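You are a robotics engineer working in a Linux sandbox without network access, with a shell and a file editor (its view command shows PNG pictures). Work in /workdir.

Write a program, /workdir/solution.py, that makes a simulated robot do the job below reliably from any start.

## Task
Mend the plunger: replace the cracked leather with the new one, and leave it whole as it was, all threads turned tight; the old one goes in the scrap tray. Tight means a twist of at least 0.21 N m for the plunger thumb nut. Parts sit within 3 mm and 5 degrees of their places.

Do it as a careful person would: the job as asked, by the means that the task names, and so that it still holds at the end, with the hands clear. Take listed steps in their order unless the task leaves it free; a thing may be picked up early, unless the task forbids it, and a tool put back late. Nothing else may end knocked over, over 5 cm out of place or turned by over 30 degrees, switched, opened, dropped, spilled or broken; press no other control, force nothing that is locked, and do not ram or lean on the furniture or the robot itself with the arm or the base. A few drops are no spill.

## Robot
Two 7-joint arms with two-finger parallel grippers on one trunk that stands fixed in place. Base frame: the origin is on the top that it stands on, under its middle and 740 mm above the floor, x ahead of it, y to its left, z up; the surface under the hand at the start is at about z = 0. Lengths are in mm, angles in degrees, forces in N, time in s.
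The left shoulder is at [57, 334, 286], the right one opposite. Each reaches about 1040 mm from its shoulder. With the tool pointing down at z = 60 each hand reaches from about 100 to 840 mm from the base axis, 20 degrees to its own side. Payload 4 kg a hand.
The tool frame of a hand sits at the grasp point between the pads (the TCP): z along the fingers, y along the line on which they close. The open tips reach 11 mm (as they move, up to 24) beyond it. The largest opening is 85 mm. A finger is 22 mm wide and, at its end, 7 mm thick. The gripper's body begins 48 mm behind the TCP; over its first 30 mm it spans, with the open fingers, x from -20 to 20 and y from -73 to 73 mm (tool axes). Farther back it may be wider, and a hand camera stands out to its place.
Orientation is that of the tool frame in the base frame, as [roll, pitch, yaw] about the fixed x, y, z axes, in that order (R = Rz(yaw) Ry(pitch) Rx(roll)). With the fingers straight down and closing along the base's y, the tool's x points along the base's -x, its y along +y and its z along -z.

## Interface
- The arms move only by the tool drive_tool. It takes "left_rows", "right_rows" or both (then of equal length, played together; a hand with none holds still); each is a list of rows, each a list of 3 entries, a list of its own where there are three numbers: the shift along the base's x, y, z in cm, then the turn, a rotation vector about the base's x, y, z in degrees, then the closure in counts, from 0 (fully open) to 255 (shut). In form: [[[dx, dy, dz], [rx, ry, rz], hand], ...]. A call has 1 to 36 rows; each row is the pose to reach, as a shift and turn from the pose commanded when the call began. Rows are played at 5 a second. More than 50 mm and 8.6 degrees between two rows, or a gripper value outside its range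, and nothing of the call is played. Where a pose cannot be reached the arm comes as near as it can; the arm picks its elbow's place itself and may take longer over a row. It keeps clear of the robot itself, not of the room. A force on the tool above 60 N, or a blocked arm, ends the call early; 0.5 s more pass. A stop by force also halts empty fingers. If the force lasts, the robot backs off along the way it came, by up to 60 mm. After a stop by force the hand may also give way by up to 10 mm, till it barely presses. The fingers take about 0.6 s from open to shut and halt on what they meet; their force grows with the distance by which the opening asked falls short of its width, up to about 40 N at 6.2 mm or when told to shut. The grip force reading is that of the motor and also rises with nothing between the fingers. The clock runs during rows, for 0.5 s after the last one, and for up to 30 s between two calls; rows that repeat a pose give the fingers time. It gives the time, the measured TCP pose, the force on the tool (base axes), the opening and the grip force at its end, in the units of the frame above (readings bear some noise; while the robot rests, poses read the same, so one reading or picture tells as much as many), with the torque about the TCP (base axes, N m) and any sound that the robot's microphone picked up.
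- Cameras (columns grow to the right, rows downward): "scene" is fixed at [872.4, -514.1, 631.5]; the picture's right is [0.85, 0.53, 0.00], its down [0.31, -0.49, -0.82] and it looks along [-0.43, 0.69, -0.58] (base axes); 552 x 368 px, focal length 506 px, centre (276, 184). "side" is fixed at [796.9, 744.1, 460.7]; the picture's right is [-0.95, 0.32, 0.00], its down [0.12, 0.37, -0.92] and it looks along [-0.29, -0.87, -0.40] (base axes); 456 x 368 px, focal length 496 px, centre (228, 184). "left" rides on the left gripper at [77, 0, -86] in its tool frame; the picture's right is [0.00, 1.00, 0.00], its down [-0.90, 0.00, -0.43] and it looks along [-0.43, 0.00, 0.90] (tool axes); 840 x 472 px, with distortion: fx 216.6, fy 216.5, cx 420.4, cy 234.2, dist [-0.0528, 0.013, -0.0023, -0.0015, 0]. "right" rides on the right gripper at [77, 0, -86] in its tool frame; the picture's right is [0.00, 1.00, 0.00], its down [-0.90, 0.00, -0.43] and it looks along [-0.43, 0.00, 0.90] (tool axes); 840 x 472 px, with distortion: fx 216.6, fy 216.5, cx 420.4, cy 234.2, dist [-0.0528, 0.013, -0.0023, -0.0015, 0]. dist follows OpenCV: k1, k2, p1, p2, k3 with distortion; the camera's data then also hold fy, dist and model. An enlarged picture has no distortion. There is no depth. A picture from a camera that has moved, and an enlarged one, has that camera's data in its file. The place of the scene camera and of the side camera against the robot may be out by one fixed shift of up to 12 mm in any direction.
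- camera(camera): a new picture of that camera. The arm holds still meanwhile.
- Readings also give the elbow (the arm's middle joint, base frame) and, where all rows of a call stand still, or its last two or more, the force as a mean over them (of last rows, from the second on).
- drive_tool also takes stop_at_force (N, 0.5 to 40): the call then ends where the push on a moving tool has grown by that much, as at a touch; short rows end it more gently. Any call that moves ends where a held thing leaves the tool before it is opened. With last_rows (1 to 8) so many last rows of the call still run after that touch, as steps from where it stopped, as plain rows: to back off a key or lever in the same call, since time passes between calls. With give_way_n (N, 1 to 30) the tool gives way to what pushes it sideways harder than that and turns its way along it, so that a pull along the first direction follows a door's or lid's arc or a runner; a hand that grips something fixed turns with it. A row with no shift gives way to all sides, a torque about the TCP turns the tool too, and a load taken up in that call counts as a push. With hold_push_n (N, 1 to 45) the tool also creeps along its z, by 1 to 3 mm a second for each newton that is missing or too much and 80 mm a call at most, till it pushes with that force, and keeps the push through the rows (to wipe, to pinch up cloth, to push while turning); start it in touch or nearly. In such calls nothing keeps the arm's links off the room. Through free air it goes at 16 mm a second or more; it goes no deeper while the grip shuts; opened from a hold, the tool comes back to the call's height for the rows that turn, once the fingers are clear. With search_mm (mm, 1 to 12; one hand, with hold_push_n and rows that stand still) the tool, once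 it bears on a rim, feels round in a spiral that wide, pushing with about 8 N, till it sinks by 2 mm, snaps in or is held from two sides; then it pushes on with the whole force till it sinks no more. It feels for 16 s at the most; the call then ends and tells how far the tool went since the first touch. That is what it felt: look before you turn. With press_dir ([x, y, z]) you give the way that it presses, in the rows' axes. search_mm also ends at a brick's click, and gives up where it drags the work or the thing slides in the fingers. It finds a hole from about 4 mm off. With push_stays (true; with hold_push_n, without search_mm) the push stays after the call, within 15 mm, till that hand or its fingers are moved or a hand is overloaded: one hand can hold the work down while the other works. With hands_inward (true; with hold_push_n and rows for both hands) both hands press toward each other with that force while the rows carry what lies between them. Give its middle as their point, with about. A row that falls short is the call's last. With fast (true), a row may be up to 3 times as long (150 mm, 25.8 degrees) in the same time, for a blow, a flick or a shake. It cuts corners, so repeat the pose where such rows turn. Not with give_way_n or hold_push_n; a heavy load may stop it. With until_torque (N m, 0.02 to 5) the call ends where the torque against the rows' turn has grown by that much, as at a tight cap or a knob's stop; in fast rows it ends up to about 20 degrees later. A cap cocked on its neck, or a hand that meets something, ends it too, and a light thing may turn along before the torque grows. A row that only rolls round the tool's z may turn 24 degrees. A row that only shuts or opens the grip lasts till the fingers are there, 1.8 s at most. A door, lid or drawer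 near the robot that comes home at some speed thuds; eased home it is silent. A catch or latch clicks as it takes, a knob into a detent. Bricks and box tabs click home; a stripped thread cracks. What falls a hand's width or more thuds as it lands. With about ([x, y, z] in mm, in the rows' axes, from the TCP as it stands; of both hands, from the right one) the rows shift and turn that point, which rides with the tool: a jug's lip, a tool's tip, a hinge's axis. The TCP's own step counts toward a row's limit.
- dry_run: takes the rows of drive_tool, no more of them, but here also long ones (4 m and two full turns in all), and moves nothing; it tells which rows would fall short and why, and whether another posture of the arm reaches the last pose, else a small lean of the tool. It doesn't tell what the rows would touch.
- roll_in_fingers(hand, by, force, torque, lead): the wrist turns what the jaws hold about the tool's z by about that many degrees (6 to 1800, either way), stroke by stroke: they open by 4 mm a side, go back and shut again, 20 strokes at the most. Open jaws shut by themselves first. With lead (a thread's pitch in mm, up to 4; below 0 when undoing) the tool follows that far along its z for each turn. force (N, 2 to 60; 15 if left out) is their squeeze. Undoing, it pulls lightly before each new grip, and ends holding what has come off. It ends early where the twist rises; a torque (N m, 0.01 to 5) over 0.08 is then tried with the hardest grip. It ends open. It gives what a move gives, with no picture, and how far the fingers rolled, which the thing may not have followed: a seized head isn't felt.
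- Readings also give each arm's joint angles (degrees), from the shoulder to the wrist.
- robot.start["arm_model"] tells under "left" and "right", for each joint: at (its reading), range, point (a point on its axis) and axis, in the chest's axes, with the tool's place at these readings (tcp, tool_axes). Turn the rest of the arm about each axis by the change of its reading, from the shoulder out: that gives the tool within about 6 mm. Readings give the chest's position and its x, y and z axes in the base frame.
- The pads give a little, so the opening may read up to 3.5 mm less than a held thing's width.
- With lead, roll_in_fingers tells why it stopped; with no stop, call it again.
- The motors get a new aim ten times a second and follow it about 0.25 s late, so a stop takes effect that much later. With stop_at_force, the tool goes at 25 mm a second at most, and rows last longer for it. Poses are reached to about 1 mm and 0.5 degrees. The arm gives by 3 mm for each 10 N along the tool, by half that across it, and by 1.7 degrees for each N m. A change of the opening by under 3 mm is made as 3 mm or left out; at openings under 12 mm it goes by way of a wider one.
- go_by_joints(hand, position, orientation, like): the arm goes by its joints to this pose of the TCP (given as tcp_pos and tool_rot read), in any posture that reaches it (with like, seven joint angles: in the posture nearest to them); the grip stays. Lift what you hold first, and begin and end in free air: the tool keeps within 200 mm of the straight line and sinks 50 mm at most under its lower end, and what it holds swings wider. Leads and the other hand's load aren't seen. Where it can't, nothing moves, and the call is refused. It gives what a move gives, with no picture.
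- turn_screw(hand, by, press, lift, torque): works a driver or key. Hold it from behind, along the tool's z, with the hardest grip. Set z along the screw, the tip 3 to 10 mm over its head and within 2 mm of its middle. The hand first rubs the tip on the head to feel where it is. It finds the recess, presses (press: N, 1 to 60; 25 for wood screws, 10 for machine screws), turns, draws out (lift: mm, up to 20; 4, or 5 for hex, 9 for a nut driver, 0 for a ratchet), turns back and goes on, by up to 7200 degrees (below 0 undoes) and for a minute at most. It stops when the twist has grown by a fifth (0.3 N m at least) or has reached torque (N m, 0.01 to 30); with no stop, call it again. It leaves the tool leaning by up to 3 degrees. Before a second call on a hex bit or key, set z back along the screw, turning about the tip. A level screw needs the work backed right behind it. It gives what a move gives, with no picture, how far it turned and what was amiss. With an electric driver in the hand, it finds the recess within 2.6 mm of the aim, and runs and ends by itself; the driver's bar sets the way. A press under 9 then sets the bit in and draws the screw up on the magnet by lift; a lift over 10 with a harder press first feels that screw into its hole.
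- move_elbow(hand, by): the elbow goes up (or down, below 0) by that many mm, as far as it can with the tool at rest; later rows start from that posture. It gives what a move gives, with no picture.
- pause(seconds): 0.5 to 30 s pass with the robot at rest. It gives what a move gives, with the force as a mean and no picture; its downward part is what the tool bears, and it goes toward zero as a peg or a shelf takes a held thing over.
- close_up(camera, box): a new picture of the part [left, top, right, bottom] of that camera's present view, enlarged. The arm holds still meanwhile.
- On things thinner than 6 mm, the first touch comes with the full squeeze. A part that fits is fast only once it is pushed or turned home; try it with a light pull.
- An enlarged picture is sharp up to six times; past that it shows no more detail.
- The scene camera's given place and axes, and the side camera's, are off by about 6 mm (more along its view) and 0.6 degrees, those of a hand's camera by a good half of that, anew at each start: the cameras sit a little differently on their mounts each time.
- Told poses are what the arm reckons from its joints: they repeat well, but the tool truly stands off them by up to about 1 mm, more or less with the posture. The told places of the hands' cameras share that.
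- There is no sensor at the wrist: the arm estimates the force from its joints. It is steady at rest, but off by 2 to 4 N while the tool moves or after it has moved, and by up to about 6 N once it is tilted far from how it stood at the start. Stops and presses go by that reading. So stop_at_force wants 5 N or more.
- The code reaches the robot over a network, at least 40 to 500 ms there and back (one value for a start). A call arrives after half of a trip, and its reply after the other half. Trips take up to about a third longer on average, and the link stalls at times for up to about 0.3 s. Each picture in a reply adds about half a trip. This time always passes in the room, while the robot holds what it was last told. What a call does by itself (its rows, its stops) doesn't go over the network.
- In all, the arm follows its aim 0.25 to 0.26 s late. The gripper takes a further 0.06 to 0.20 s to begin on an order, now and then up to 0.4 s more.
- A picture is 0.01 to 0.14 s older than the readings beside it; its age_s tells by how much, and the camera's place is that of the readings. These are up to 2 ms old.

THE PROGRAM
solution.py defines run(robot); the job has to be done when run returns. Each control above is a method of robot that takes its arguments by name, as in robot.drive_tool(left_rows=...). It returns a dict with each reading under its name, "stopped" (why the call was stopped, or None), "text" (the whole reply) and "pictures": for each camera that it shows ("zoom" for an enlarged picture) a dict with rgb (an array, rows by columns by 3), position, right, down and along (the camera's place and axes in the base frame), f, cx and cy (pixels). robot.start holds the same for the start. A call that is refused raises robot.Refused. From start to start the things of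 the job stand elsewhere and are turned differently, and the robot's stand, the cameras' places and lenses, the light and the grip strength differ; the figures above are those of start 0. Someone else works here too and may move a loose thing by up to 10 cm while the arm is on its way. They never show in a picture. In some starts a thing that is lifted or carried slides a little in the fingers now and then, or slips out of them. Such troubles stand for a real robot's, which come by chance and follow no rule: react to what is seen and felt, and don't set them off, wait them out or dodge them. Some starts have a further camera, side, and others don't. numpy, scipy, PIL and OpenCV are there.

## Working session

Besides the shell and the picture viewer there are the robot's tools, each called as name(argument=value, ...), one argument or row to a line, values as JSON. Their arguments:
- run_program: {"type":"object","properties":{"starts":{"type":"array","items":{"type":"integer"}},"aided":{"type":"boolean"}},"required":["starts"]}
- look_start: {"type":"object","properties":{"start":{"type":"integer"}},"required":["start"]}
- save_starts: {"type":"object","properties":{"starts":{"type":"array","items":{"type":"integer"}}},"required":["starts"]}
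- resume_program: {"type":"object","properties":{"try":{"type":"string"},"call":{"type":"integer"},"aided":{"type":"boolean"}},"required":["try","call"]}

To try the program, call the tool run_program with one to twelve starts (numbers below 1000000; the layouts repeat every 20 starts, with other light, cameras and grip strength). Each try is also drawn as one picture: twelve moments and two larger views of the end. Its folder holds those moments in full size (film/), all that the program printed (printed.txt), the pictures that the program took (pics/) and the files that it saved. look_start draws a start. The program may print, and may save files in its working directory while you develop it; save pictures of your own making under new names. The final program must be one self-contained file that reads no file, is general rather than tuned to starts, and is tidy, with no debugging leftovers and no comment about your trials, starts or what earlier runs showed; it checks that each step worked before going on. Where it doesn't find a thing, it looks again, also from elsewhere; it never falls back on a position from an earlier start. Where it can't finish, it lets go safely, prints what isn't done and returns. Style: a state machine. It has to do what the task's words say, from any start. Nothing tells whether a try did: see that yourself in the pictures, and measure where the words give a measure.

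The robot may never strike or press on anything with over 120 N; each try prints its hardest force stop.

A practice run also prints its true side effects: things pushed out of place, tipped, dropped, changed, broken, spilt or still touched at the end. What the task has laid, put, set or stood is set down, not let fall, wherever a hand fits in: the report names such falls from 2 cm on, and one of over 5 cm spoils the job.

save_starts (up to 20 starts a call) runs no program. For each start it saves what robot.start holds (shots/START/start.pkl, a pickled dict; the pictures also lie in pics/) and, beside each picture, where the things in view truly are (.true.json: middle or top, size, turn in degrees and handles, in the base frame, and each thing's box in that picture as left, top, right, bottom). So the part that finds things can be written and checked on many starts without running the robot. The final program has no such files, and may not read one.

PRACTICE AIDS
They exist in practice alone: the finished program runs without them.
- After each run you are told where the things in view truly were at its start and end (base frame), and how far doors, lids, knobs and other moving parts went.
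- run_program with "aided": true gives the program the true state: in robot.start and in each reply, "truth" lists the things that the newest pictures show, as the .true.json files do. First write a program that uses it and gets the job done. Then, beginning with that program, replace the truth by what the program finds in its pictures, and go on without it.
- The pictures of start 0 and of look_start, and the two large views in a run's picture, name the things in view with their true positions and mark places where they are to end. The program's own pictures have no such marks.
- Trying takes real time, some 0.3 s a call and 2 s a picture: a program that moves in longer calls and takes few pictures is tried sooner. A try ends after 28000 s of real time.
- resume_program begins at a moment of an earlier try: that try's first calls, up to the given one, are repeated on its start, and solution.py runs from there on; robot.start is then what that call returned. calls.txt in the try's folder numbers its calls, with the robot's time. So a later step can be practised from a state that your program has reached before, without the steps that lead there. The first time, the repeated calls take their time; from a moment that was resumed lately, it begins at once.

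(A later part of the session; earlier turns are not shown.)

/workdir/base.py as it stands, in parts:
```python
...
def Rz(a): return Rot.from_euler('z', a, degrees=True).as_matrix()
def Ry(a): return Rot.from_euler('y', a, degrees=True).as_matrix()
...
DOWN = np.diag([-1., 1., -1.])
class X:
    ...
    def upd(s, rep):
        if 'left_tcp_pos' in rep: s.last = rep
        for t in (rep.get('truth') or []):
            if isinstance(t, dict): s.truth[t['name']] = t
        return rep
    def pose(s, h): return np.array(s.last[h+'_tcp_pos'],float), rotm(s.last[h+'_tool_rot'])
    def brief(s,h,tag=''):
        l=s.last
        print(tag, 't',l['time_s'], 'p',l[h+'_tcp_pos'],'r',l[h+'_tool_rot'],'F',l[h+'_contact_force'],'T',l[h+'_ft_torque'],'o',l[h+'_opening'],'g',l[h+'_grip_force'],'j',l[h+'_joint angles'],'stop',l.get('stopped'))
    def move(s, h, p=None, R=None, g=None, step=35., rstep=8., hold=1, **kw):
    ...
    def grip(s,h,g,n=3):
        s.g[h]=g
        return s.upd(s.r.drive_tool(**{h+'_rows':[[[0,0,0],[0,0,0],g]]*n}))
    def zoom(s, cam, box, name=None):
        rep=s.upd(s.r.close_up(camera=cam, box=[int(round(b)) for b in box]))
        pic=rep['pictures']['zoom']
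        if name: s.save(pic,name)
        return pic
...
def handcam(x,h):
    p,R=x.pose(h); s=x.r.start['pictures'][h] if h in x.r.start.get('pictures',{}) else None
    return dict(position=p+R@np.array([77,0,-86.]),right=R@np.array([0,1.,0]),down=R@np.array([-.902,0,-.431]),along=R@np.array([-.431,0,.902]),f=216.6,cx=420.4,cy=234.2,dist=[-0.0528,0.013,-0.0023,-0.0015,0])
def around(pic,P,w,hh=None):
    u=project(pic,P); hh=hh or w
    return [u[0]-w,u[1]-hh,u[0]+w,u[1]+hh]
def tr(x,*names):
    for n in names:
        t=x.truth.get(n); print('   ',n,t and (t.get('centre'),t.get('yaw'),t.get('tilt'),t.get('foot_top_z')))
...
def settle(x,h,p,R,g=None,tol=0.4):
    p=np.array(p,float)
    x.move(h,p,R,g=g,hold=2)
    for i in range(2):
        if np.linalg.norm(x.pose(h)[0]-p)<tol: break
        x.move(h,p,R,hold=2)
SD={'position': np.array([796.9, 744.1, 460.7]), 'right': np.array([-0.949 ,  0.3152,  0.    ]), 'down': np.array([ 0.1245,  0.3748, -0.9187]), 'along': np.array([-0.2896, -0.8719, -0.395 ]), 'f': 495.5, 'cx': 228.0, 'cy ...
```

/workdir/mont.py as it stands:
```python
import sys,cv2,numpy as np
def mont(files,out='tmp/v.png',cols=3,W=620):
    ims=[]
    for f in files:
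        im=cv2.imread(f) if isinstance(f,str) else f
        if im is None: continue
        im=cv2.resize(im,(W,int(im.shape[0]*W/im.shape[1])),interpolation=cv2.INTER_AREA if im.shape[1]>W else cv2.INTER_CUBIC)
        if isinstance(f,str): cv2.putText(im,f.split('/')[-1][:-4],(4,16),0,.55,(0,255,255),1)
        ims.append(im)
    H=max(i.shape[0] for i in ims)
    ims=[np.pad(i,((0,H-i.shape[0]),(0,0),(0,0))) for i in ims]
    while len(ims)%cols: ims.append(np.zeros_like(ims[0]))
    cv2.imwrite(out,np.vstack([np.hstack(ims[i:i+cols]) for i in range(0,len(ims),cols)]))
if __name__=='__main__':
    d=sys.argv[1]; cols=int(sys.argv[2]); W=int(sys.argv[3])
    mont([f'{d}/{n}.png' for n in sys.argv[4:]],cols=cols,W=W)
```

View /workdir/tmp/v.png

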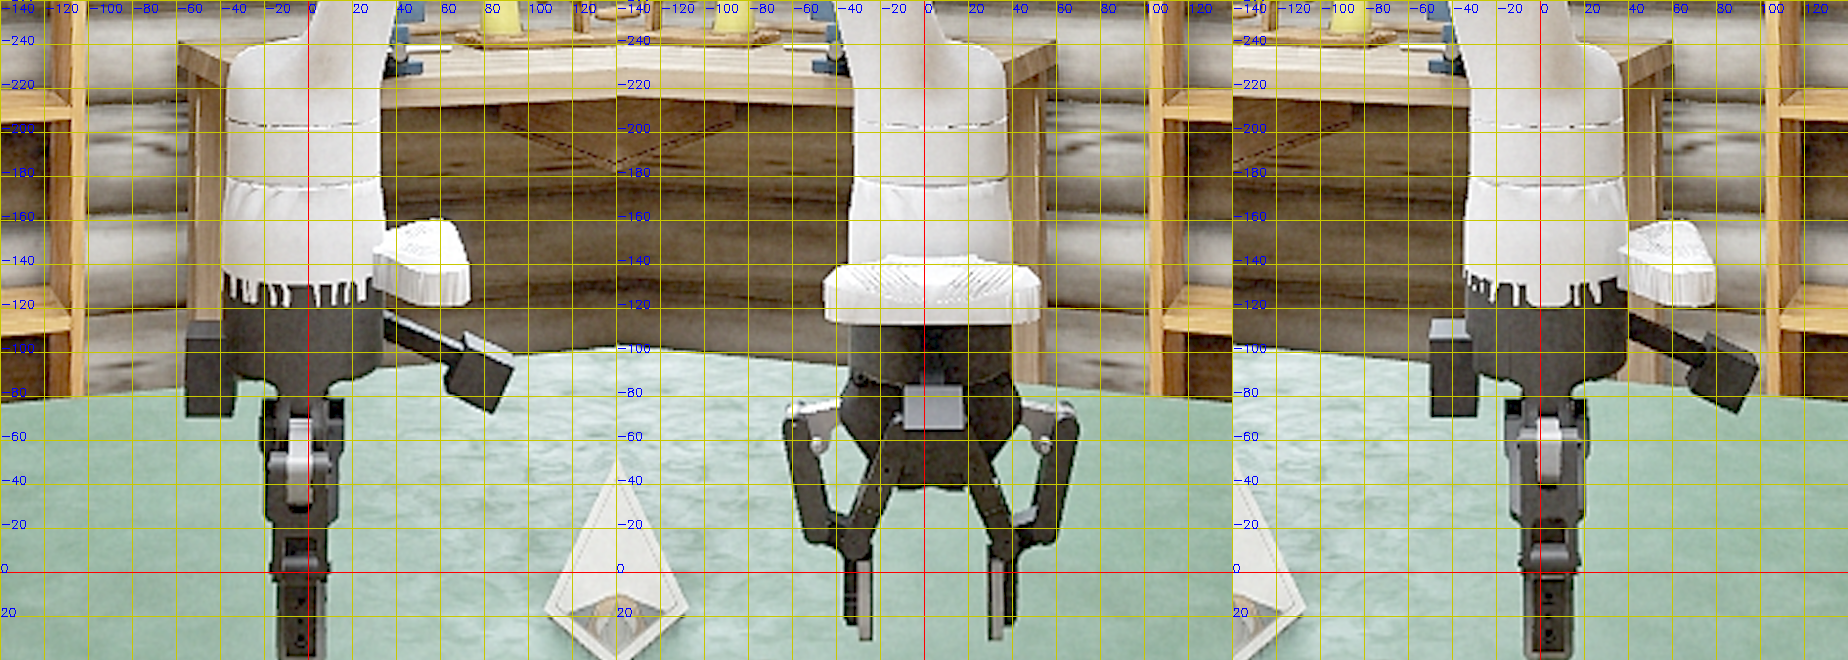

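```bash
cd /workdir && cat >> base.py <<'EOF'
def ori(az,lean=0.): return Rz(az-180)@DOWN@Ry(-lean)
def path_rows(p0,R0,poses,g):
    return [[list(map(float,(np.array(p)-p0)/10)),list(map(float,Rot.from_matrix(R@R0.T).as_rotvec(degrees=True))),g] for p,R in poses]
PL=[(543,32),(553,38),(447,-23),(563,-42),(433,44),(511,-19),(507,-5),(508,39),(469,-44),(536,32),(443,5),(557,67),(559,-105),(585,93),(616,-169),(509,1),(688,-159),(579,-50),(604,109),(466,-44)]
EOF
cat > e6.py <<'EOF'
def run(robot):
    x=X(robot)
    x.move('right',[400,-420,300],ori(150))
    def dry(h,P,az,lean,az0,z):
        p0,R0=x.pose(h); R=ori(az,lean); tcp=np.array([*P,z])-R[:,2]*14; pre=tcp-R[:,2]*90
        mid=np.array([pre[0],pre[1],250.])
        poses=[(p0+(mid-p0)*k/3,ori(az0+(az-az0)*k/3,0)) for k in (1,2,3)]+[(mid,R),(pre,R),(tcp,R)]
        t=robot.dry_run(**{h+'_rows':path_rows(p0,R0,poses,0)})['text']
        return 'ok' if 'short' not in t else t[:150]
    for i in (0,2,4,10,12,13,14,16,18):
        P=PL[i]
        for phi in (90,115,140):
            print(i,phi,'top',dry('left',P,phi+180,-50,180,64),'| under',dry('left',P,phi+360,50,180,64))
    x.move('left',[400,420,300],ori(210))
    for i in (0,2,4,10,12,13,14,16,18):
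        P=PL[i]
        for phi in (90,115,140):
            print(i,phi,'A',dry('right',P,phi-180,28,150,88))
EOF
cat base.py e6.py > solution.py
```

```text
(no output)
```

run_program(
  starts=[0],
)

```text
start 0: the program ran to its end; ended at 16 s after 83 calls; force stops 0; side effects: none; picture: runs/008_start0/film.png
truly, at the start (base frame, mm): plunger body middle [547.0, 37.0, 53.0], turned 47.0 degrees; new leather middle [517.0, -135.0, 18.0], turned -40.0 degrees; iron spreader middle [543.0, 32.0, 74.0], turned 47.0 degrees; plunger thumb nut middle [543.0, 32.0, 94.0], turned 47.0 degrees; cracked leather middle [543.0, 32.0, 66.0], turned 47.0 degrees; scrap top [485.0, 225.0, 13.0], turned 92.0 degrees; plunger leaflet middle [234.0, -28.0, 133.0], turned 93.0 degrees; scrap tray middle [485.0, 225.0, 23.0], turned 92.0 degrees; plunger work board middle [522.0, 61.0, 5.0], turned 92.0 degrees
truly, at the end (base frame, mm): plunger body middle [547.0, 37.0, 53.0], turned 47.0 degrees; new leather middle [517.0, -135.0, 18.0], turned -40.0 degrees; iron spreader middle [543.0, 32.0, 74.0], turned 47.0 degrees; plunger thumb nut middle [543.0, 32.0, 94.0], turned 47.0 degrees; cracked leather middle [543.0, 32.0, 66.0], turned 47.0 degrees; scrap top [485.0, 225.0, 13.0], turned 92.0 degrees; scrap tray middle [485.0, 225.0, 23.0], turned 92.0 degrees
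ow 3: joint 6, 7 at its end (1 is at the shoulder); short by 26.0 mm and 57.0 degrees; another posture o
12 90 A right hand would fall short: row 3, 4, 5, 6 (row 3: joint 6, 7 at its end (1 is at the shoulder); short by 10.0 mm and 26.0 degrees; another posture o
12 115 A right hand would fall short: row 3, 4, 5, 6 (row 3: joint 6, 7 at its end (1 is at the shoulder); short by 21.0 mm and 54.0 degrees; another posture o
12 140 A right hand would fall short: row 3, 4, 5, 6 (row 3: joint 6, 7 at its end (1 is at the shoulder); short by 32.0 mm and 81.0 degrees; another posture o
13 90 A right hand would fall short: row 3, 4, 5, 6 (row 3: joint 7 at its end (1 is at the shoulder); short by 20.0 mm and 32.0 degrees; another posture of t
13 115 A right hand would fall short: row 3, 4, 5, 6 (row 3: joint 6, 7 at its end (1 is at the shoulder); short by 37.0 mm and 60.0 degrees; another posture o
13 140 A right hand would fall short: row 3, 4, 5, 6 (row 3: joint 6, 7 at its end (1 is at the shoulder); short by 53.0 mm and 88.0 degrees; another posture o
14 90 A right hand would fall short: row 3, 4, 5, 6 (row 3: joint 6, 7 at its end (1 is at the shoulder); short by 15.0 mm and 40.0 degrees; another posture o
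14 115 A right hand would fall short: row 3, 4, 5, 6 (row 3: joint 6, 7 at its end (1 is at the shoulder); short by 25.0 mm and 68.0 degrees; another posture o
14 140 A right hand would fall short: row 3, 4, 5, 6 (row 3: joint 6, 7 at its end (1 is at the shoulder); short by 37.0 mm and 94.0 degrees; another posture o
16 90 A right hand would fall short: row 3, 4, 5, 6 (row 3: joint 6, 7 at its end (1 is at the shoulder); short by 24.0 mm and 54.0 degrees; another posture o
16 115 A right hand would fall short: row 3, 4, 5, 6 (row 3: joint 6, 7 at its end (1 is at the shoulder); short by 37.0 mm and 82.0 degrees; another posture o
16 140 A right hand would fall short: row 3, 4, 5, 6 (row 3: joint 7 at its end (1 is at the shoulder); short by 50.0 mm and 110.0 degrees; no clear posture re
18 90 A right hand would fall short: row 3, 4, 5, 6 (row 3: joint 7 at its end (1 is at the shoulder); short by 24.0 mm and 39.0 degrees; another posture of t
18 115 A right hand would fall short: row 3, 4, 5, 6 (row 3: joint 7 at its end (1 is at the shoulder); short by 42.0 mm and 67.0 degrees; another posture of t
18 140 A right hand would fall short: row 3, 4, 5, 6 (row 3: joint 7 at its end (1 is at the shoulder); short by 59.0 mm and 95.0 degrees; no clear posture rea
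```

```bash
cd /workdir; d=$(ls -d runs/* | tail -1); cat $d/printed.txt | sed 's/left hand would fall short//g; s/(1 is at the shoulder)//g' | cut -c1-260
```

```text
0 90 top ok | under : row 3, 4, 5, 6 (row 3: joint 6, 7 at its end ; short by 5.0 mm and 22.0 degrees; another posture of 
0 115 top ok | under : row 2, 3 (row 2: joint 6, 7 at its end ; short by 22.0 mm and 91.0 degrees; another posture of the a
0 140 top ok | under : row 2, 3 (row 2: joint 6, 7 at its end ; short by 18.0 mm and 70.0 degrees; another posture of the a
2 90 top ok | under : row 4, 5, 6 (row 4: joint 6, 7 at its end ; short by 1.0 mm and 6.0 degrees; another posture of the 
2 115 top ok | under : row 2, 3 (row 2: joint 6, 7 at its end ; short by 23.0 mm and 78.0 degrees; another posture of the a
2 140 top : row 5 (row 5: joint 4 at its end ; short by 86.0 mm and 0.0 degrees; another posture of the arm reac | under : row 2, 3, 5 (row 2: joint 6, 7 at its end ; short by 19.0 mm and 57.0 degrees; another posture of th
4 90 top ok | under : row 4, 5, 6 (row 4: joint 6, 7 at its end ; short by 2.0 mm and 4.0 degrees; another posture of the 
4 115 top ok | under : row 2, 3 (row 2: joint 6, 7 at its end ; short by 18.0 mm and 79.0 degrees; another posture of the a
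4 140 top : row 5, 6 (row 5: joint 4 at its end ; short by 118.0 mm and 2.0 degrees; no clear posture reaches th | under : row 2, 3, 5, 6 (row 2: joint 6, 7 at its end ; short by 14.0 mm and 57.0 degrees; no clear posture r
10 90 top ok | under : row 4, 5, 6 (row 4: joint 6, 7 at its end ; short by 1.0 mm and 6.0 degrees; another posture of the 
10 115 top ok | under : row 2, 3 (row 2: joint 6, 7 at its end ; short by 21.0 mm and 79.0 degrees; another posture of the a
10 140 top : row 5, 6 (row 5: joint 4 at its end ; short by 103.0 mm and 0.0 degrees; another posture of the arm  | under : row 2, 3, 5, 6 (row 2: joint 6, 7 at its end ; short by 17.0 mm and 57.0 degrees; another posture of
12 90 top ok | under : row 3, 4, 5, 6 (row 3: joint 6, 7 at its end ; short by 12.0 mm and 27.0 degrees; another posture of
12 115 top ok | under : row 2, 3 (row 2: joint 6, 7 at its end ; short by 36.0 mm and 89.0 degrees; another posture of the a
12 140 top ok | under : row 2, 3 (row 2: joint 6, 7 at its end ; short by 30.0 mm and 69.0 degrees; another posture of the a
13 90 top ok | under : row 3, 4, 5, 6 (row 3: joint 6, 7 at its end ; short by 7.0 mm and 32.0 degrees; another posture of 
13 115 top ok | under : row 2, 3, 5, 6 (row 2: joint 6, 7 at its end ; short by 19.0 mm and 98.0 degrees; another posture of
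13 140 top ok | under : row 2, 3 (row 2: joint 6, 7 at its end ; short by 16.0 mm and 77.0 degrees; another posture of the a
14 90 top : row 3 (row 3: joint 4 at its end ; short by 16.0 mm and 3.0 degrees; another posture of the arm reac | under : row 3, 4, 5, 6 (row 3: joint 7 at its end ; short by 25.0 mm and 48.0 degrees; another posture of th
14 115 top ok | under : row 2, 3, 4 (row 2: joint 6, 7 at its end ; short by 48.0 mm and 94.0 degrees; another posture of th
14 140 top ok | under : row 2, 3 (row 2: joint 6, 7 at its end ; short by 40.0 mm and 76.0 degrees; another posture of the a
16 90 top : row 3, 4 (row 3: joint 4 at its end ; short by 82.0 mm and 18.0 degrees; another posture of the arm  | under : row 3, 4, 5, 6 (row 3: joint 4 at its end ; short by 80.0 mm and 151.0 degrees; another posture of t
16 115 top : row 3, 4 (row 3: joint 4 at its end ; short by 53.0 mm and 15.0 degrees; another posture of the arm  | under : row 2, 3, 4 (row 2: joint 6, 7 at its end ; short by 54.0 mm and 103.0 degrees; another posture of t
16 140 top : row 3 (row 3: joint 4 at its end ; short by 43.0 mm and 14.0 degrees; another posture of the arm rea | under : row 2, 3 (row 2: joint 6, 7 at its end ; short by 46.0 mm and 84.0 degrees; another posture of the a
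18 90 top ok | under : row 3, 4, 5, 6 (row 3: joint 6, 7 at its end ; short by 9.0 mm and 37.0 degrees; another posture of 
18 115 top ok | under : row 2, 3, 4, 5, 6 (row 2: joint 6, 7 at its end ; short by 20.0 mm and 101.0 degrees; another postur
18 140 top ok | under : row 2, 3 (row 2: joint 6, 7 at its end ; short by 16.0 mm and 80.0 degrees; another posture of the a
0 90 A right hand would fall short: row 3, 4, 5, 6 (row 3: joint 6, 7 at its end ; short by 11.0 mm and 21.0 degrees; another posture o
0 115 A right hand would fall short: row 3, 4, 5, 6 (row 3: joint 6, 7 at its end ; short by 25.0 mm and 49.0 degrees; another posture o
0 140 A right hand would fall short: row 3, 4, 5, 6 (row 3: joint 6, 7 at its end ; short by 40.0 mm and 77.0 degrees; another posture o
2 90 A right hand would fall short: row 5, 6 (row 5: joint 6, 7 at its end ; short by 3.0 mm and 0.0 degrees; another posture of the ar
2 115 A right hand would fall short: row 3, 4, 5, 6 (row 3: joint 6, 7 at its end ; short by 13.0 mm and 30.0 degrees; another posture o
2 140 A right hand would fall short: row 3, 4, 5, 6 (row 3: joint 6, 7 at its end ; short by 25.0 mm and 58.0 degrees; another posture o
4 90 A ok
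4 115 A right hand would fall short: row 3, 4, 5, 6 (row 3: joint 6, 7 at its end ; short by 14.0 mm and 27.0 degrees; another posture o
4 140 A right hand would fall short: row 3, 4, 5, 6 (row 3: joint 6, 7 at its end ; short by 28.0 mm and 56.0 degrees; another posture o
10 90 A ok
10 115 A right hand would fall short: row 3, 4, 5, 6 (row 3: joint 6, 7 at its end ; short by 13.0 mm and 29.0 degrees; another posture o
10 140 A right hand would fall short: row 3, 4, 5, 6 (row 3: joint 6, 7 at its end ; short by 26.0 mm and 57.0 degrees; another posture o
12 90 A right hand would fall short: row 3, 4, 5, 6 (row 3: joint 6, 7 at its end ; short by 10.0 mm and 26.0 degrees; another posture o
12 115 A right hand would fall short: row 3, 4, 5, 6 (row 3: joint 6, 7 at its end ; short by 21.0 mm and 54.0 degrees; another posture o
12 140 A right hand would fall short: row 3, 4, 5, 6 (row 3: joint 6, 7 at its end ; short by 32.0 mm and 81.0 degrees; another posture o
13 90 A right hand would fall short: row 3, 4, 5, 6 (row 3: joint 7 at its end ; short by 20.0 mm and 32.0 degrees; another posture of t
13 115 A right hand would fall short: row 3, 4, 5, 6 (row 3: joint 6, 7 at its end ; short by 37.0 mm and 60.0 degrees; another posture o
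13 140 A right hand would fall short: row 3, 4, 5, 6 (row 3: joint 6, 7 at its end ; short by 53.0 mm and 88.0 degrees; another posture o
14 90 A right hand would fall short: row 3, 4, 5, 6 (row 3: joint 6, 7 at its end ; short by 15.0 mm and 40.0 degrees; another posture o
14 115 A right hand would fall short: row 3, 4, 5, 6 (row 3: joint 6, 7 at its end ; short by 25.0 mm and 68.0 degrees; another posture o
14 140 A right hand would fall short: row 3, 4, 5, 6 (row 3: joint 6, 7 at its end ; short by 37.0 mm and 94.0 degrees; another posture o
16 90 A right hand would fall short: row 3, 4, 5, 6 (row 3: joint 6, 7 at its end ; short by 24.0 mm and 54.0 degrees; another posture o
16 115 A right hand would fall short: row 3, 4, 5, 6 (row 3: joint 6, 7 at its end ; short by 37.0 mm and 82.0 degrees; another posture o
16 140 A right hand would fall short: row 3, 4, 5, 6 (row 3: joint 7 at its end ; short by 50.0 mm and 110.0 degrees; no clear posture re
18 90 A right hand would fall short: row 3, 4, 5, 6 (row 3: joint 7 at its end ; short by 24.0 mm and 39.0 degrees; another posture of t
18 115 A right hand would fall short: row 3, 4, 5, 6 (row 3: joint 7 at its end ; short by 42.0 mm and 67.0 degrees; another posture of t
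18 140 A right hand would fall short: row 3, 4, 5, 6 (row 3: joint 7 at its end ; short by 59.0 mm and 95.0 degrees; no clear posture rea
```

```bash
cd /workdir && cat > e6.py <<'EOF'
import re
def run(robot):
    x=X(robot)
    def dry(h,P,az,lean,az0,z):
        p0,R0=x.pose(h); R=ori(az,lean); tcp=np.array([*P,z])-R[:,2]*16; pre=tcp-R[:,2]*60
        mid=np.array([pre[0],pre[1],200.])
        poses=[(p0+(mid-p0)*k/3,ori(az0+(az-az0)*k/3,lean*k/3)) for k in (1,2,3)]+[(pre,R),(tcp,R)]
        t=robot.dry_run(**{h+'_rows':path_rows(p0,R0,poses,0)})['text']
        m=re.search(r'short: row ([\d, ]+) \(row \d+: (.*?)(\(1|;)',t)
        return 'ok' if 'short' not in t else (m.group(1)+':'+m.group(2)[:14] if m else t[:100])
    x.move('right',[400,-420,300],ori(100)); x.move('right',[400,-420,300],ori(0))
    x.move('left',[450,330,300],ori(300)); x.move('left',[450,330,300],ori(400))
    for i in (0,2,4,10,12,13,14,16,18):
        print(i,'Bunder',[dry('left',PL[i],phi+360,50,400,64) for phi in (80,100,120)],'Btop',[dry('left',PL[i],phi+180,-58,400,64) for phi in (80,100,120)])
    x.move('left',[400,450,300],ori(400)); x.move('right',[450,-330,300],ori(0))
    for i in (0,2,4,10,12,13,14,16,18):
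        print(i,'Aunder',[dry('right',PL[i],phi-180,22,0,88) for phi in (80,100,120)],'Atop',[dry('right',PL[i],phi,-28,0,88) for phi in (80,100,120)],'vert',dry('right',PL[i],90,0,0,88))
EOF
cat base.py e6.py > solution.py
```

```text
(no output)
```

run_program(
  starts=[0],
)

```text
start 0: the program ran to its end; ended at 34 s after 123 calls; force stops 0; side effects: none; picture: runs/009_start0/film.png
truly, at the start (base frame, mm): plunger body middle [547.0, 37.0, 53.0], turned 47.0 degrees; new leather middle [517.0, -135.0, 18.0], turned -40.0 degrees; iron spreader middle [543.0, 32.0, 74.0], turned 47.0 degrees; plunger thumb nut middle [543.0, 32.0, 94.0], turned 47.0 degrees; cracked leather middle [543.0, 32.0, 66.0], turned 47.0 degrees; scrap top [485.0, 225.0, 13.0], turned 92.0 degrees; plunger leaflet middle [234.0, -28.0, 133.0], turned 93.0 degrees; scrap tray middle [485.0, 225.0, 23.0], turned 92.0 degrees; plunger work board middle [522.0, 61.0, 5.0], turned 92.0 degrees
truly, at the end (base frame, mm): plunger body middle [547.0, 37.0, 53.0], turned 47.0 degrees; new leather middle [517.0, -135.0, 18.0], turned -40.0 degrees; iron spreader middle [543.0, 32.0, 74.0], turned 47.0 degrees; plunger thumb nut middle [543.0, 32.0, 94.0], turned 47.0 degrees; cracked leather middle [543.0, 32.0, 66.0], turned 47.0 degrees; scrap top [485.0, 225.0, 13.0], turned 92.0 degrees; scrap tray middle [485.0, 225.0, 23.0], turned 92.0 degrees; plunger leaflet middle [234.0, -28.0, 133.0], turned 93.0 degrees
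0 Bunder ['ok', 'ok', 'ok'] Btop ['ok', 'ok', 'ok']
2 Bunder ['ok', 'ok', 'ok'] Btop ['ok', 'ok', 'ok']
4 Bunder ['ok', 'ok', '4:joint 4, 5 at '] Btop ['ok', 'ok', '3, 4, 5:joint 4 at its']
10 Bunder ['ok', 'ok', 'ok'] Btop ['ok', 'ok', '4:joint 4 at its']
12 Bunder ['ok', 'ok', 'ok'] Btop ['ok', 'ok', 'ok']
13 Bunder ['ok', 'ok', 'ok'] Btop ['ok', 'ok', 'ok']
14 Bunder ['ok', 'ok', 'ok'] Btop ['ok', 'ok', 'ok']
16 Bunder ['ok', 'ok', 'ok'] Btop ['ok', 'ok', 'ok']
18 Bunder ['ok', 'ok', 'ok'] Btop ['ok', 'ok', 'ok']
0 Aunder ['ok', 'ok', 'ok'] Atop ['ok', 'ok', 'ok'] vert ok
2 Aunder ['ok', 'ok', 'ok'] Atop ['ok', 'ok', 'ok'] vert ok
4 Aunder ['ok', 'ok', 'ok'] Atop ['ok', 'ok', 'ok'] vert ok
10 Aunder ['ok', 'ok', 'ok'] Atop ['ok', 'ok', 'ok'] vert ok
12 Aunder ['ok', 'ok', 'ok'] Atop ['ok', 'ok', 'ok'] vert ok
13 Aunder ['ok', 'ok', 'ok'] Atop ['ok', 'ok', 'ok'] vert ok
14 Aunder ['ok', 'ok', 'ok'] Atop ['ok', 'ok', 'ok'] vert ok
16 Aunder ['ok', 'ok', 'ok'] Atop ['ok', 'ok', '3:joint 4 at its'] vert ok
18 Aunder ['ok', 'ok', 'ok'] Atop ['ok', 'ok', 'ok'] vert ok
```

```bash
cd /workdir && cat > e7.py <<'EOF'
def run(robot):
    x=X(robot); A='right'; B='left'; sd=SD; P=np.array([543.3,31.5,0])
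    RA=ori(-80,20); RB=ori(460,50)
    tA=P+[0,0,78]-RA@np.array([5,0,23.7]); tB=P+[0,0,66]-RB[:,2]*14
    x.move(A,[543,0,170],ori(0),g=140)
    settle(x,A,tA+[0,0,50],RA); x.brief(A)
    settle(x,A,tA,RA); x.brief(A)
    x.zoom('side',around(sd,[543,32,90],48,40),'s0')
    x.grip(A,255); x.brief(A,'grip')
    pre=tB-RB[:,2]*70
    x.move(B,[500,300,300],ori(300)); x.move(B,[500,300,300],ori(440)); x.brief(B)
    x.move(B,pre+[0,30,60],RB); x.brief(B)
    settle(x,B,pre,RB,g=30); x.brief(B)
    x.zoom(B,around(handcam(x,B),[543,32,70],105,60),'b0')
    settle(x,B,tB,RB); x.brief(B)
    x.zoom(B,around(handcam(x,B),[543,32,70],105,60),'b1')
    x.g[B]=125
    x.upd(robot.drive_tool(left_rows=[[[0,0,0],[0,0,0],g] for g in (50,70,85,95,105,115,125,125)],give_way_n=4)); x.brief(B,'closed'); x.brief(A)
    x.zoom(B,around(handcam(x,B),[543,32,70],105,60),'b2')
    x.zoom('scene',[180,130,380,300],'sc')
    for k in range(12):
        x.upd(robot.drive_tool(right_rows=[[[0,0,0.15],[0,0,0],255]]*3))
        l=x.last; print(k,l['right_tcp_pos'],l['right_contact_force'],l['left_tcp_pos'],l['left_contact_force'],l['left_opening'],l['stopped'],[s for s in l['text'].split('\n') if 'sound' in s or 'hear' in s])
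    x.zoom(B,around(handcam(x,B),[543,32,70],105,60),'b3'); tr(x,'iron spreader','cracked leather','plunger body')
    x.zoom(A,around(handcam(x,A),[543,32,85],105,60),'a3')
EOF
cat base.py e7.py > solution.py
```

```text
(no output)
```

resume_program(
  try="runs/006_start0",
  call=38,
  aided=true,
)

```text
start 0: the program ran to its end; ended at 379 s after 36 calls; force stops 0; side effects: pl worn is still touched; pl spreader is still touched; picture: runs/010_start0/film.png
truly, at the start (base frame, mm): plunger body middle [547.0, 37.0, 53.0], turned 47.0 degrees; new leather middle [517.0, -135.0, 18.0], turned -40.0 degrees; iron spreader middle [543.0, 32.0, 74.0], turned 47.0 degrees; plunger thumb nut middle [543.0, 32.0, 94.0], turned 47.0 degrees; cracked leather middle [543.0, 32.0, 66.0], turned 47.0 degrees; scrap top [485.0, 225.0, 13.0], turned 92.0 degrees; plunger leaflet middle [234.0, -28.0, 133.0], turned 93.0 degrees; scrap tray middle [485.0, 225.0, 23.0], turned 92.0 degrees; plunger work board middle [522.0, 61.0, 5.0], turned 92.0 degrees
truly, at the end (base frame, mm): plunger body middle [548.0, 36.0, 53.0], turned 47.0 degrees; new leather middle [517.0, -135.0, 18.0], turned -40.0 degrees; iron spreader middle [543.0, 32.0, 93.0], turned 47.0 degrees; plunger thumb nut middle [590.0, -79.0, 16.0], turned 176.0 degrees; cracked leather middle [544.0, 31.0, 67.0], turned 48.0 degrees; scrap top [485.0, 225.0, 13.0], turned 92.0 degrees; plunger work board middle [522.0, 61.0, 5.0], turned 92.0 degrees; scrap tray middle [485.0, 225.0, 23.0], turned 92.0 degrees; plunger leaflet middle [234.0, -28.0, 133.0], turned 93.0 degrees
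.7, 54.1, -85.6] stop None
grip t 342.5 p [543.9, 27.1, 102.0] r [-179.9, 19.9, -79.9] F [2.6, 2.1, 1.6] T [-0.24, 0.58, 0.15] o 23.7 g 40.2 j [32.4, 46.7, 10.4, 79.0, -33.7, 54.1, -85.6] stop None
 t 350.8 p [499.7, 300.0, 300.4] r [-180.0, 0.1, 80.0] F [-0.5, 0.8, -0.6] T [-0.02, -0.05, -0.35] o 85.3 g 0.2 j [0.9, 18.9, -3.9, 84.8, 1.1, 76.4, -84.9] stop None
 t 353.1 p [531.9, 124.7, 179.3] r [180.0, 49.7, 99.8] F [1.6, 0.2, -0.1] T [0.19, 0.2, -0.4] o 85.3 g 0.1 j [-19.7, 37.9, -23.5, 107.0, -55.1, 44.2, -54.9] stop None
 t 357.0 p [532.6, 94.5, 121.0] r [-179.9, 49.7, 100.2] F [2.0, -0.7, 1.3] T [0.39, 0.07, -0.11] o 75.1 g 0.1 j [-18.2, 46.2, -27.5, 108.9, -60.9, 34.0, -46.7] stop None
 t 360.1 p [541.3, 42.2, 74.7] r [180.0, 50.2, 100.0] F [2.6, 0.0, -0.8] T [0.06, 0.38, -0.17] o 75.1 g 0.1 j [-14.0, 54.9, -31.8, 106.6, -68.0, 25.0, -39.5] stop None
closed t 362.8 p [541.4, 41.9, 75.3] r [179.9, 49.6, 99.9] F [2.1, 0.0, -0.2] T [0.28, 0.21, -0.13] o 51.2 g 38.3 j [-13.3, 54.2, -31.3, 106.6, -67.6, 25.0, -40.4] stop None
 t 362.8 p [544.1, 27.2, 102.2] r [-179.9, 19.9, -79.9] F [2.5, 0.5, 2.0] T [-0.11, 0.47, 0.15] o 23.7 g 39.3 j [32.4, 46.6, 10.4, 79.1, -33.7, 54.0, -85.5] stop None
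0 [543.7, 27.5, 103.8] [1.1, 1.3, -1.3] [541.4, 41.9, 75.4] [1.9, -0.1, -0.4] 51.2 None []
1 [543.6, 27.5, 105.2] [0.0, -0.3, -1.1] [541.4, 41.9, 75.3] [2.0, -0.2, -0.5] 51.2 None []
2 [543.6, 27.8, 107.1] [-0.4, 1.1, -0.3] [541.4, 41.9, 75.3] [2.0, -0.2, -0.5] 51.2 None []
3 [543.6, 27.7, 108.3] [1.1, 2.2, -0.4] [541.4, 41.9, 75.3] [2.1, -0.1, -0.5] 51.2 None []
4 [543.6, 27.8, 110.0] [0.9, 2.4, -1.5] [541.4, 41.9, 75.3] [1.9, -0.1, -0.4] 51.2 None []
5 [543.3, 27.8, 110.9] [0.7, 2.8, -1.6] [541.4, 41.9, 75.3] [2.0, -0.2, -0.4] 51.2 None []
6 [543.2, 27.9, 112.8] [0.2, 1.3, 0.7] [541.4, 41.9, 75.3] [1.9, -0.1, -0.4] 51.2 None []
7 [543.3, 27.8, 114.6] [-0.7, 1.5, -0.6] [541.4, 41.9, 75.3] [2.0, -0.2, -0.5] 51.2 None []
8 [544.1, 28.3, 115.6] [0.4, 0.6, -1.4] [541.4, 41.9, 75.3] [2.0, -0.1, -0.4] 51.2 None []
9 [543.8, 28.1, 117.0] [-0.2, -0.7, -2.7] [541.4, 41.9, 75.3] [2.0, -0.1, -0.4] 51.2 None []
10 [544.1, 28.3, 118.8] [0.2, -1.1, -2.7] [541.4, 41.9, 75.4] [2.0, -0.1, -0.3] 51.2 None []
11 [543.9, 28.1, 120.5] [1.3, -0.2, -2.8] [541.4, 41.9, 75.4] [2.0, -0.2, -0.4] 51.2 None []
    iron spreader ([543.0, 32.0, 93.0], 47.0, 0, [80.0, 106.0])
    cracked leather ([544.0, 31.0, 67.0], 48.0, 0, [58.0, 75.0])
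    plunger body ([548.0, 36.0, 53.0], 47.0, 0, [9.0, 98.0])
```

```bash
cd /workdir; d=$(ls -d runs/* | tail -1); head -n 11 $d/printed.txt | cut -c1-220; python3 mont.py $d 3 620 s0 b0 b1 b2 sc b3 a3
```

```text
 t 336.6 p [543.4, 28.1, 152.0] r [-179.7, 19.8, -79.9] F [0.7, -0.8, 1.9] T [-0.02, 0.11, 0.0] o 38.0 g 0.0 j [33.3, 42.9, 11.9, 76.3, -31.8, 59.9, -89.0] stop None
 t 340.6 p [544.0, 27.2, 102.2] r [-179.9, 19.9, -79.9] F [2.6, 1.5, 1.5] T [-0.11, 0.56, 0.13] o 38.0 g 0.1 j [32.4, 46.7, 10.4, 79.0, -33.7, 54.1, -85.6] stop None
grip t 342.5 p [543.9, 27.1, 102.0] r [-179.9, 19.9, -79.9] F [2.6, 2.1, 1.6] T [-0.24, 0.58, 0.15] o 23.7 g 40.2 j [32.4, 46.7, 10.4, 79.0, -33.7, 54.1, -85.6] stop None
 t 350.8 p [499.7, 300.0, 300.4] r [-180.0, 0.1, 80.0] F [-0.5, 0.8, -0.6] T [-0.02, -0.05, -0.35] o 85.3 g 0.2 j [0.9, 18.9, -3.9, 84.8, 1.1, 76.4, -84.9] stop None
 t 353.1 p [531.9, 124.7, 179.3] r [180.0, 49.7, 99.8] F [1.6, 0.2, -0.1] T [0.19, 0.2, -0.4] o 85.3 g 0.1 j [-19.7, 37.9, -23.5, 107.0, -55.1, 44.2, -54.9] stop None
 t 357.0 p [532.6, 94.5, 121.0] r [-179.9, 49.7, 100.2] F [2.0, -0.7, 1.3] T [0.39, 0.07, -0.11] o 75.1 g 0.1 j [-18.2, 46.2, -27.5, 108.9, -60.9, 34.0, -46.7] stop None
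 t 360.1 p [541.3, 42.2, 74.7] r [180.0, 50.2, 100.0] F [2.6, 0.0, -0.8] T [0.06, 0.38, -0.17] o 75.1 g 0.1 j [-14.0, 54.9, -31.8, 106.6, -68.0, 25.0, -39.5] stop None
closed t 362.8 p [541.4, 41.9, 75.3] r [179.9, 49.6, 99.9] F [2.1, 0.0, -0.2] T [0.28, 0.21, -0.13] o 51.2 g 38.3 j [-13.3, 54.2, -31.3, 106.6, -67.6, 25.0, -40.4] stop None
 t 362.8 p [544.1, 27.2, 102.2] r [-179.9, 19.9, -79.9] F [2.5, 0.5, 2.0] T [-0.11, 0.47, 0.15] o 23.7 g 39.3 j [32.4, 46.6, 10.4, 79.1, -33.7, 54.0, -85.5] stop None
0 [543.7, 27.5, 103.8] [1.1, 1.3, -1.3] [541.4, 41.9, 75.4] [1.9, -0.1, -0.4] 51.2 None []
1 [543.6, 27.5, 105.2] [0.0, -0.3, -1.1] [541.4, 41.9, 75.3] [2.0, -0.2, -0.5] 51.2 None []
```

View /workdir/tmp/v.png

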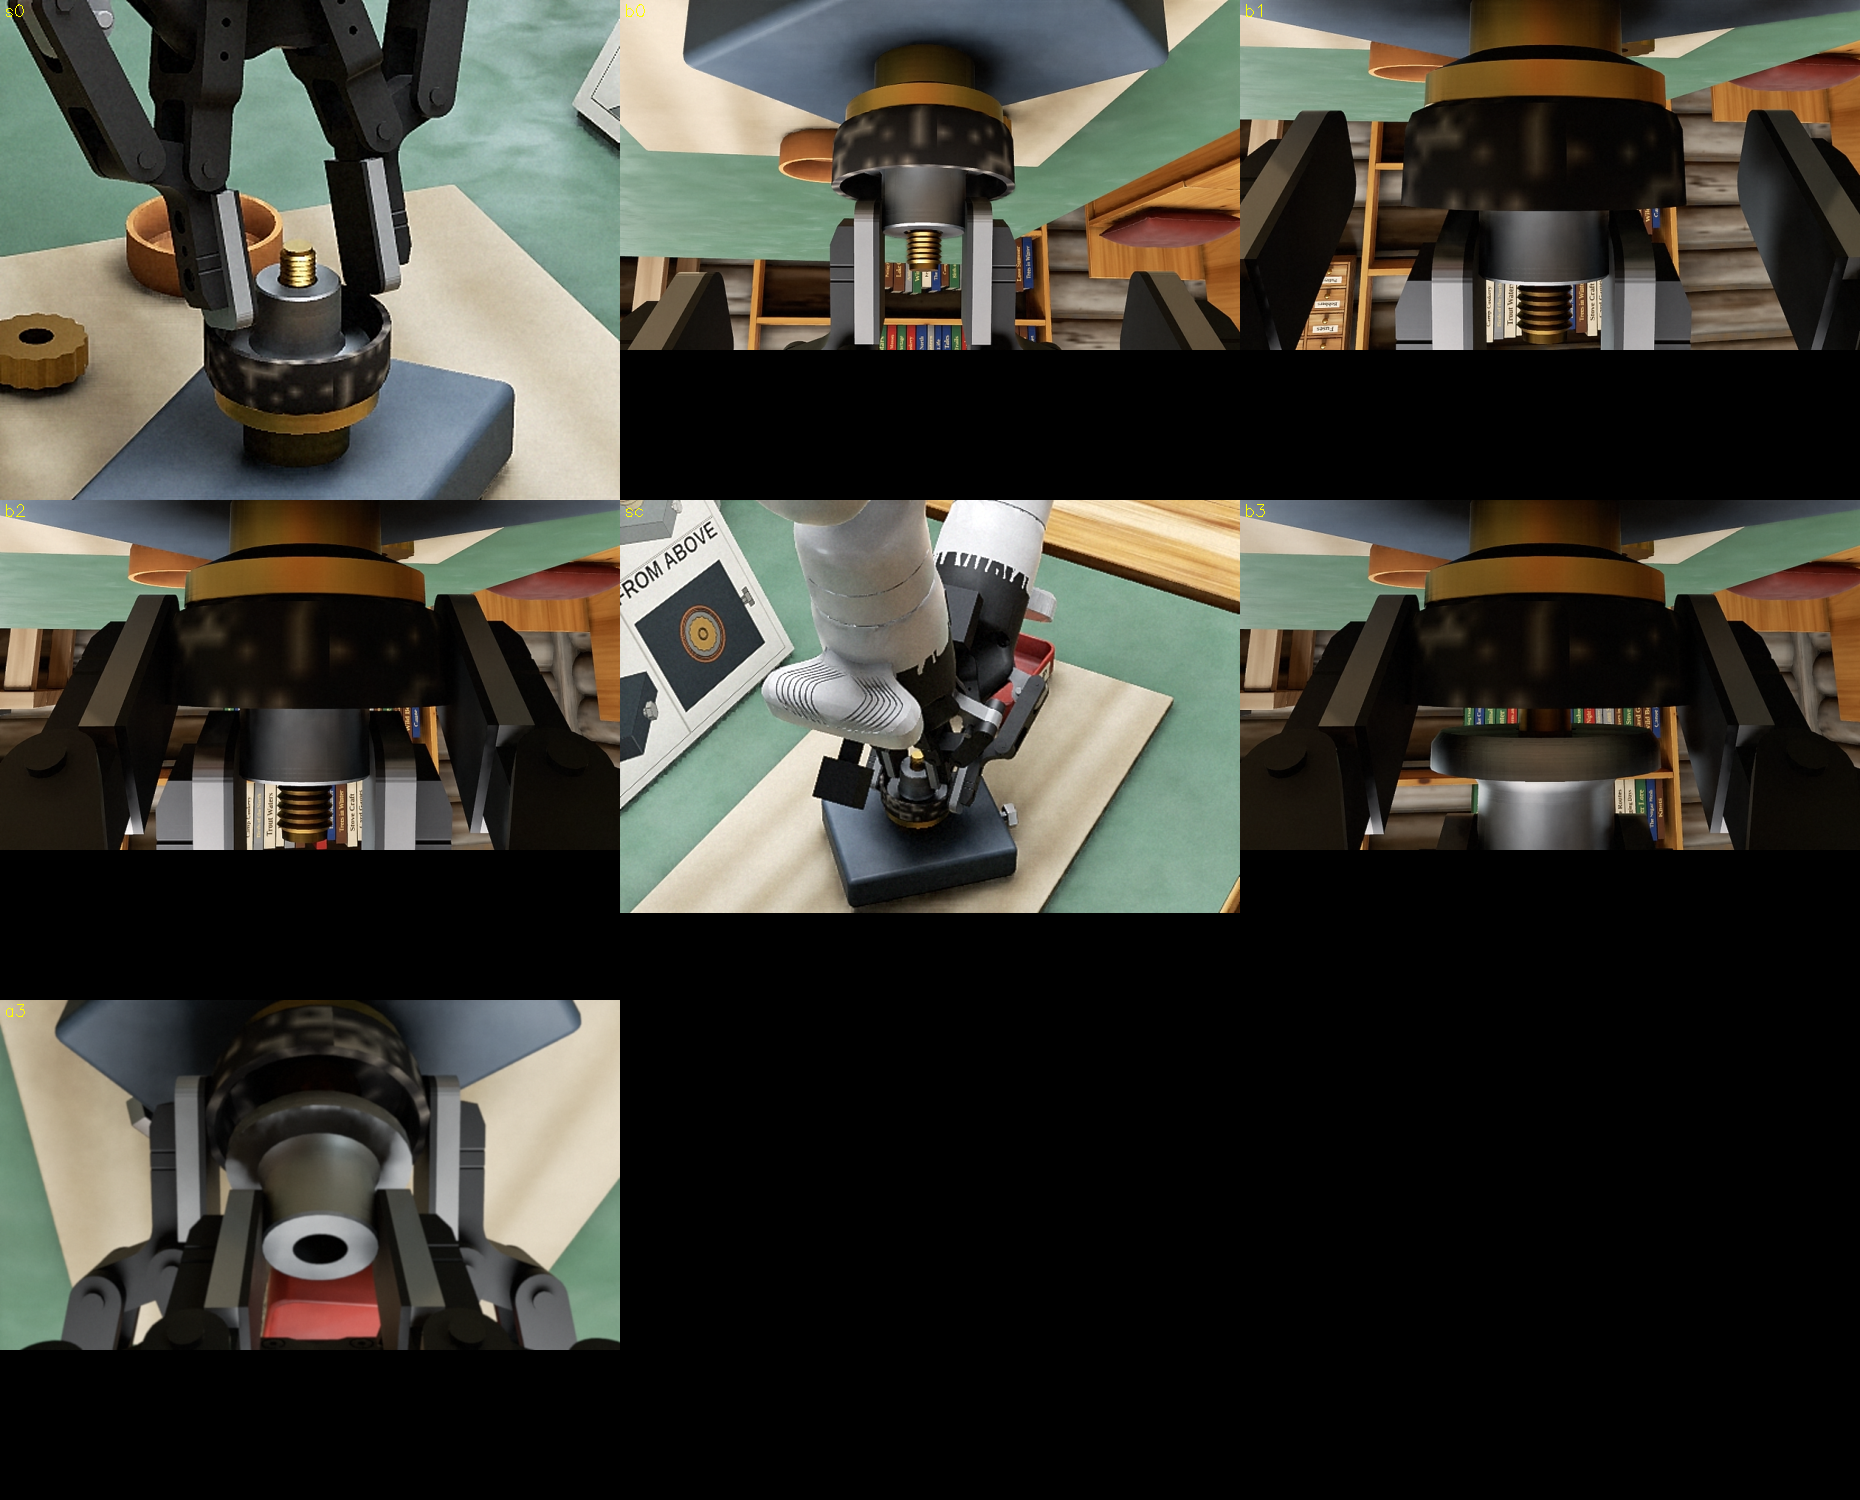

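```bash
cd /workdir && tail -1 runs/010_start0/calls.txt; cat > e8.py <<'EOF'
def B_(x,h,tag):
    l=x.last; print(tag,'t',l['time_s'],l[h+'_tcp_pos'],'F',l[h+'_contact_force'],'o',l[h+'_opening'],'g',l[h+'_grip_force'],(l['stopped'] or '')[:70],[s for s in l['text'].split('\n') if 'sound' in s or 'hear' in s])
def run(robot):
    x=X(robot); A='right'; B='left'; sd=SD; P=np.array([543.3,31.5,0]); x.g={A:255,B:125}
    RA=ori(-80,20); RB=ori(460,50); R=ori(90)
    p,_=x.pose(A); x.move(A,p+[0,0,28],RA,step=8); B_(x,A,'up')
    x.grip(B,30); p,_=x.pose(B); x.move(B,p-RB[:,2]*80,RB); x.move(B,[500,350,300],ori(440))
    off=RA@np.array([5,0,23.7])
    x.move(A,np.array([545,-65,125])-off,RA); x.move(A,np.array([545,-65,34])-off,RA)
    x.move(A,np.array([545,-65,22])-off,RA,stop_at_force=5,step=3); B_(x,A,'parked')
    x.grip(A,130); x.move(A,np.array([545,-65,125])-off,RA)
    x.move(A,P+[0,0,150],R,g=40); tr(x,'iron spreader')
    x.zoom(A,around(handcam(x,A),P+[0,0,75],70,40),'a0')
    settle(x,A,P+[0,0,82],R); x.grip(A,125); B_(x,A,'old')
    x.move(A,P+[0,0,140],R,step=10); B_(x,A,'old up')
    x.zoom(A,around(handcam(x,A),P+[0,0,125],105,60),'a1')
    x.move(A,[485,225,140],R); x.move(A,[485,225,48],R); B_(x,A,'tray')
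    x.move(A,[485,225,33],R,stop_at_force=5,step=3); B_(x,A,'tray')
    x.grip(A,70); x.move(A,[485,225,150],R)
    x.zoom(A,around(handcam(x,A),[485,225,20],105,60),'a2')
    settle(x,A,P+[0,0,150],R,g=40)
    x.zoom(A,around(handcam(x,A),P+[0,0,75],70,40),'a3')
    x.move(A,[517,-135,150],R); settle(x,A,[517,-135,80],R)
    x.zoom(A,around(handcam(x,A),[517,-135,20],70,40),'a4')
    settle(x,A,[517,-135,33],R); x.grip(A,125); B_(x,A,'new')
    x.move(A,[517,-135,140],R); settle(x,A,P+[0,0,135],R); tr(x,'new leather')
    x.zoom(A,around(handcam(x,A),P+[0,0,110],105,60),'a5')
    settle(x,A,P+[0,0,92],R); B_(x,A,'over boss')
    x.zoom(A,around(handcam(x,A),P+[0,0,75],105,60),'a6')
    x.move(A,P+[0,0,77],R,stop_at_force=8,step=2); B_(x,A,'seated'); tr(x,'new leather','plunger body')
    x.grip(A,60); x.move(A,P+[0,0,150],R); tr(x,'new leather','plunger body')
    x.zoom(A,around(handcam(x,A),P+[0,0,75],70,40),'a7')
    x.zoom('side',around(sd,[543,32,75],48,40),'s7'); tr(x,'new leather','iron spreader','plunger thumb nut')
EOF
cat base.py e8.py > solution.py
```

```text
74 378.7 s close_up
```

resume_program(
  try="runs/010_start0",
  call=74,
  aided=true,
)

```text
start 0: the program ran to its end; ended at 448 s after 49 calls; force stops 0; side effects: none; picture: runs/011_start0/film.png
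truly, at the start (base frame, mm): plunger body middle [547.0, 37.0, 53.0], turned 47.0 degrees; new leather middle [517.0, -135.0, 18.0], turned -40.0 degrees; iron spreader middle [543.0, 32.0, 74.0], turned 47.0 degrees; plunger thumb nut middle [543.0, 32.0, 94.0], turned 47.0 degrees; cracked leather middle [543.0, 32.0, 66.0], turned 47.0 degrees; scrap top [485.0, 225.0, 13.0], turned 92.0 degrees; plunger leaflet middle [234.0, -28.0, 133.0], turned 93.0 degrees; scrap tray middle [485.0, 225.0, 23.0], turned 92.0 degrees; plunger work board middle [522.0, 61.0, 5.0], turned 92.0 degrees
truly, at the end (base frame, mm): plunger body middle [548.0, 36.0, 53.0], turned 47.0 degrees; new leather middle [543.0, 32.0, 67.0], turned -42.0 degrees; iron spreader middle [545.0, -64.0, 22.0], turned 47.0 degrees; plunger thumb nut middle [590.0, -79.0, 16.0], turned 176.0 degrees; cracked leather middle [485.0, 226.0, 22.0], turned 47.0 degrees; scrap top [485.0, 225.0, 13.0], turned 92.0 degrees; plunger work board middle [522.0, 61.0, 5.0], turned 92.0 degrees; scrap tray middle [485.0, 225.0, 23.0], turned 92.0 degrees; plunger leaflet middle [234.0, -28.0, 133.0], turned 93.0 degrees
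up t 380.4 [543.8, 27.2, 148.6] F [0.7, -1.5, 0.1] o 23.7 g 40.1  []
parked t 390.8 [545.8, -68.0, 49.8] F [0.5, -0.1, 2.5] o 23.7 g 40.5 stopped in row 5 (right hand): the force on the tool changed by as muc []
    iron spreader ([545.0, -64.0, 22.0], 47.0, 0, [9.0, 35.0])
old t 405.0 [543.0, 31.7, 83.0] F [-0.7, -0.1, 4.0] o 46.8 g 17.0  []
old up t 407.0 [543.1, 31.1, 139.5] F [1.0, 1.5, 0.4] o 46.8 g 16.6  []
tray t 410.8 [486.0, 224.2, 48.4] F [-0.9, 0.5, 1.0] o 46.8 g 16.0  []
tray t 412.7 [485.0, 225.5, 38.0] F [0.0, -1.2, 2.7] o 46.8 g 16.4 stopped in row 7 (right hand): the force on the tool changed by as muc []
new t 431.7 [517.1, -135.4, 34.1] F [-1.4, 0.7, 5.2] o 47.3 g 17.7  []
    new leather ([543.0, 32.0, 118.0], -41.0, 0, [109.0, 127.0])
over boss t 442.1 [542.6, 32.0, 92.0] F [-0.2, -0.2, 1.3] o 47.3 g 17.2  []
seated t 444.8 [543.5, 31.7, 82.9] F [-1.3, -0.3, 1.8] o 47.3 g 17.4 stopped in row 9 (right hand): the force on the tool changed by as muc []
    new leather ([543.0, 32.0, 67.0], -42.0, 0, [58.0, 75.0])
    plunger body ([548.0, 36.0, 53.0], 47.0, 0, [9.0, 98.0])
    new leather ([543.0, 32.0, 67.0], -42.0, 0, [58.0, 75.0])
    plunger body ([548.0, 36.0, 53.0], 47.0, 0, [9.0, 98.0])
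    new leather ([543.0, 32.0, 67.0], -42.0, 0, [58.0, 75.0])
    iron spreader ([545.0, -64.0, 22.0], 47.0, 0, [9.0, 35.0])
    plunger thumb nut ([590.0, -79.0, 16.0], 176.0, 0, [9.0, 23.0])
```

```bash
cd /workdir; d=$(ls -d runs/* | tail -1); tail -1 $d/calls.txt; python3 mont.py $d 3 620 a0 a1 a2 a3 a4 a5 a6 a7 s7
```

```text
123 447.8 s close_up
```

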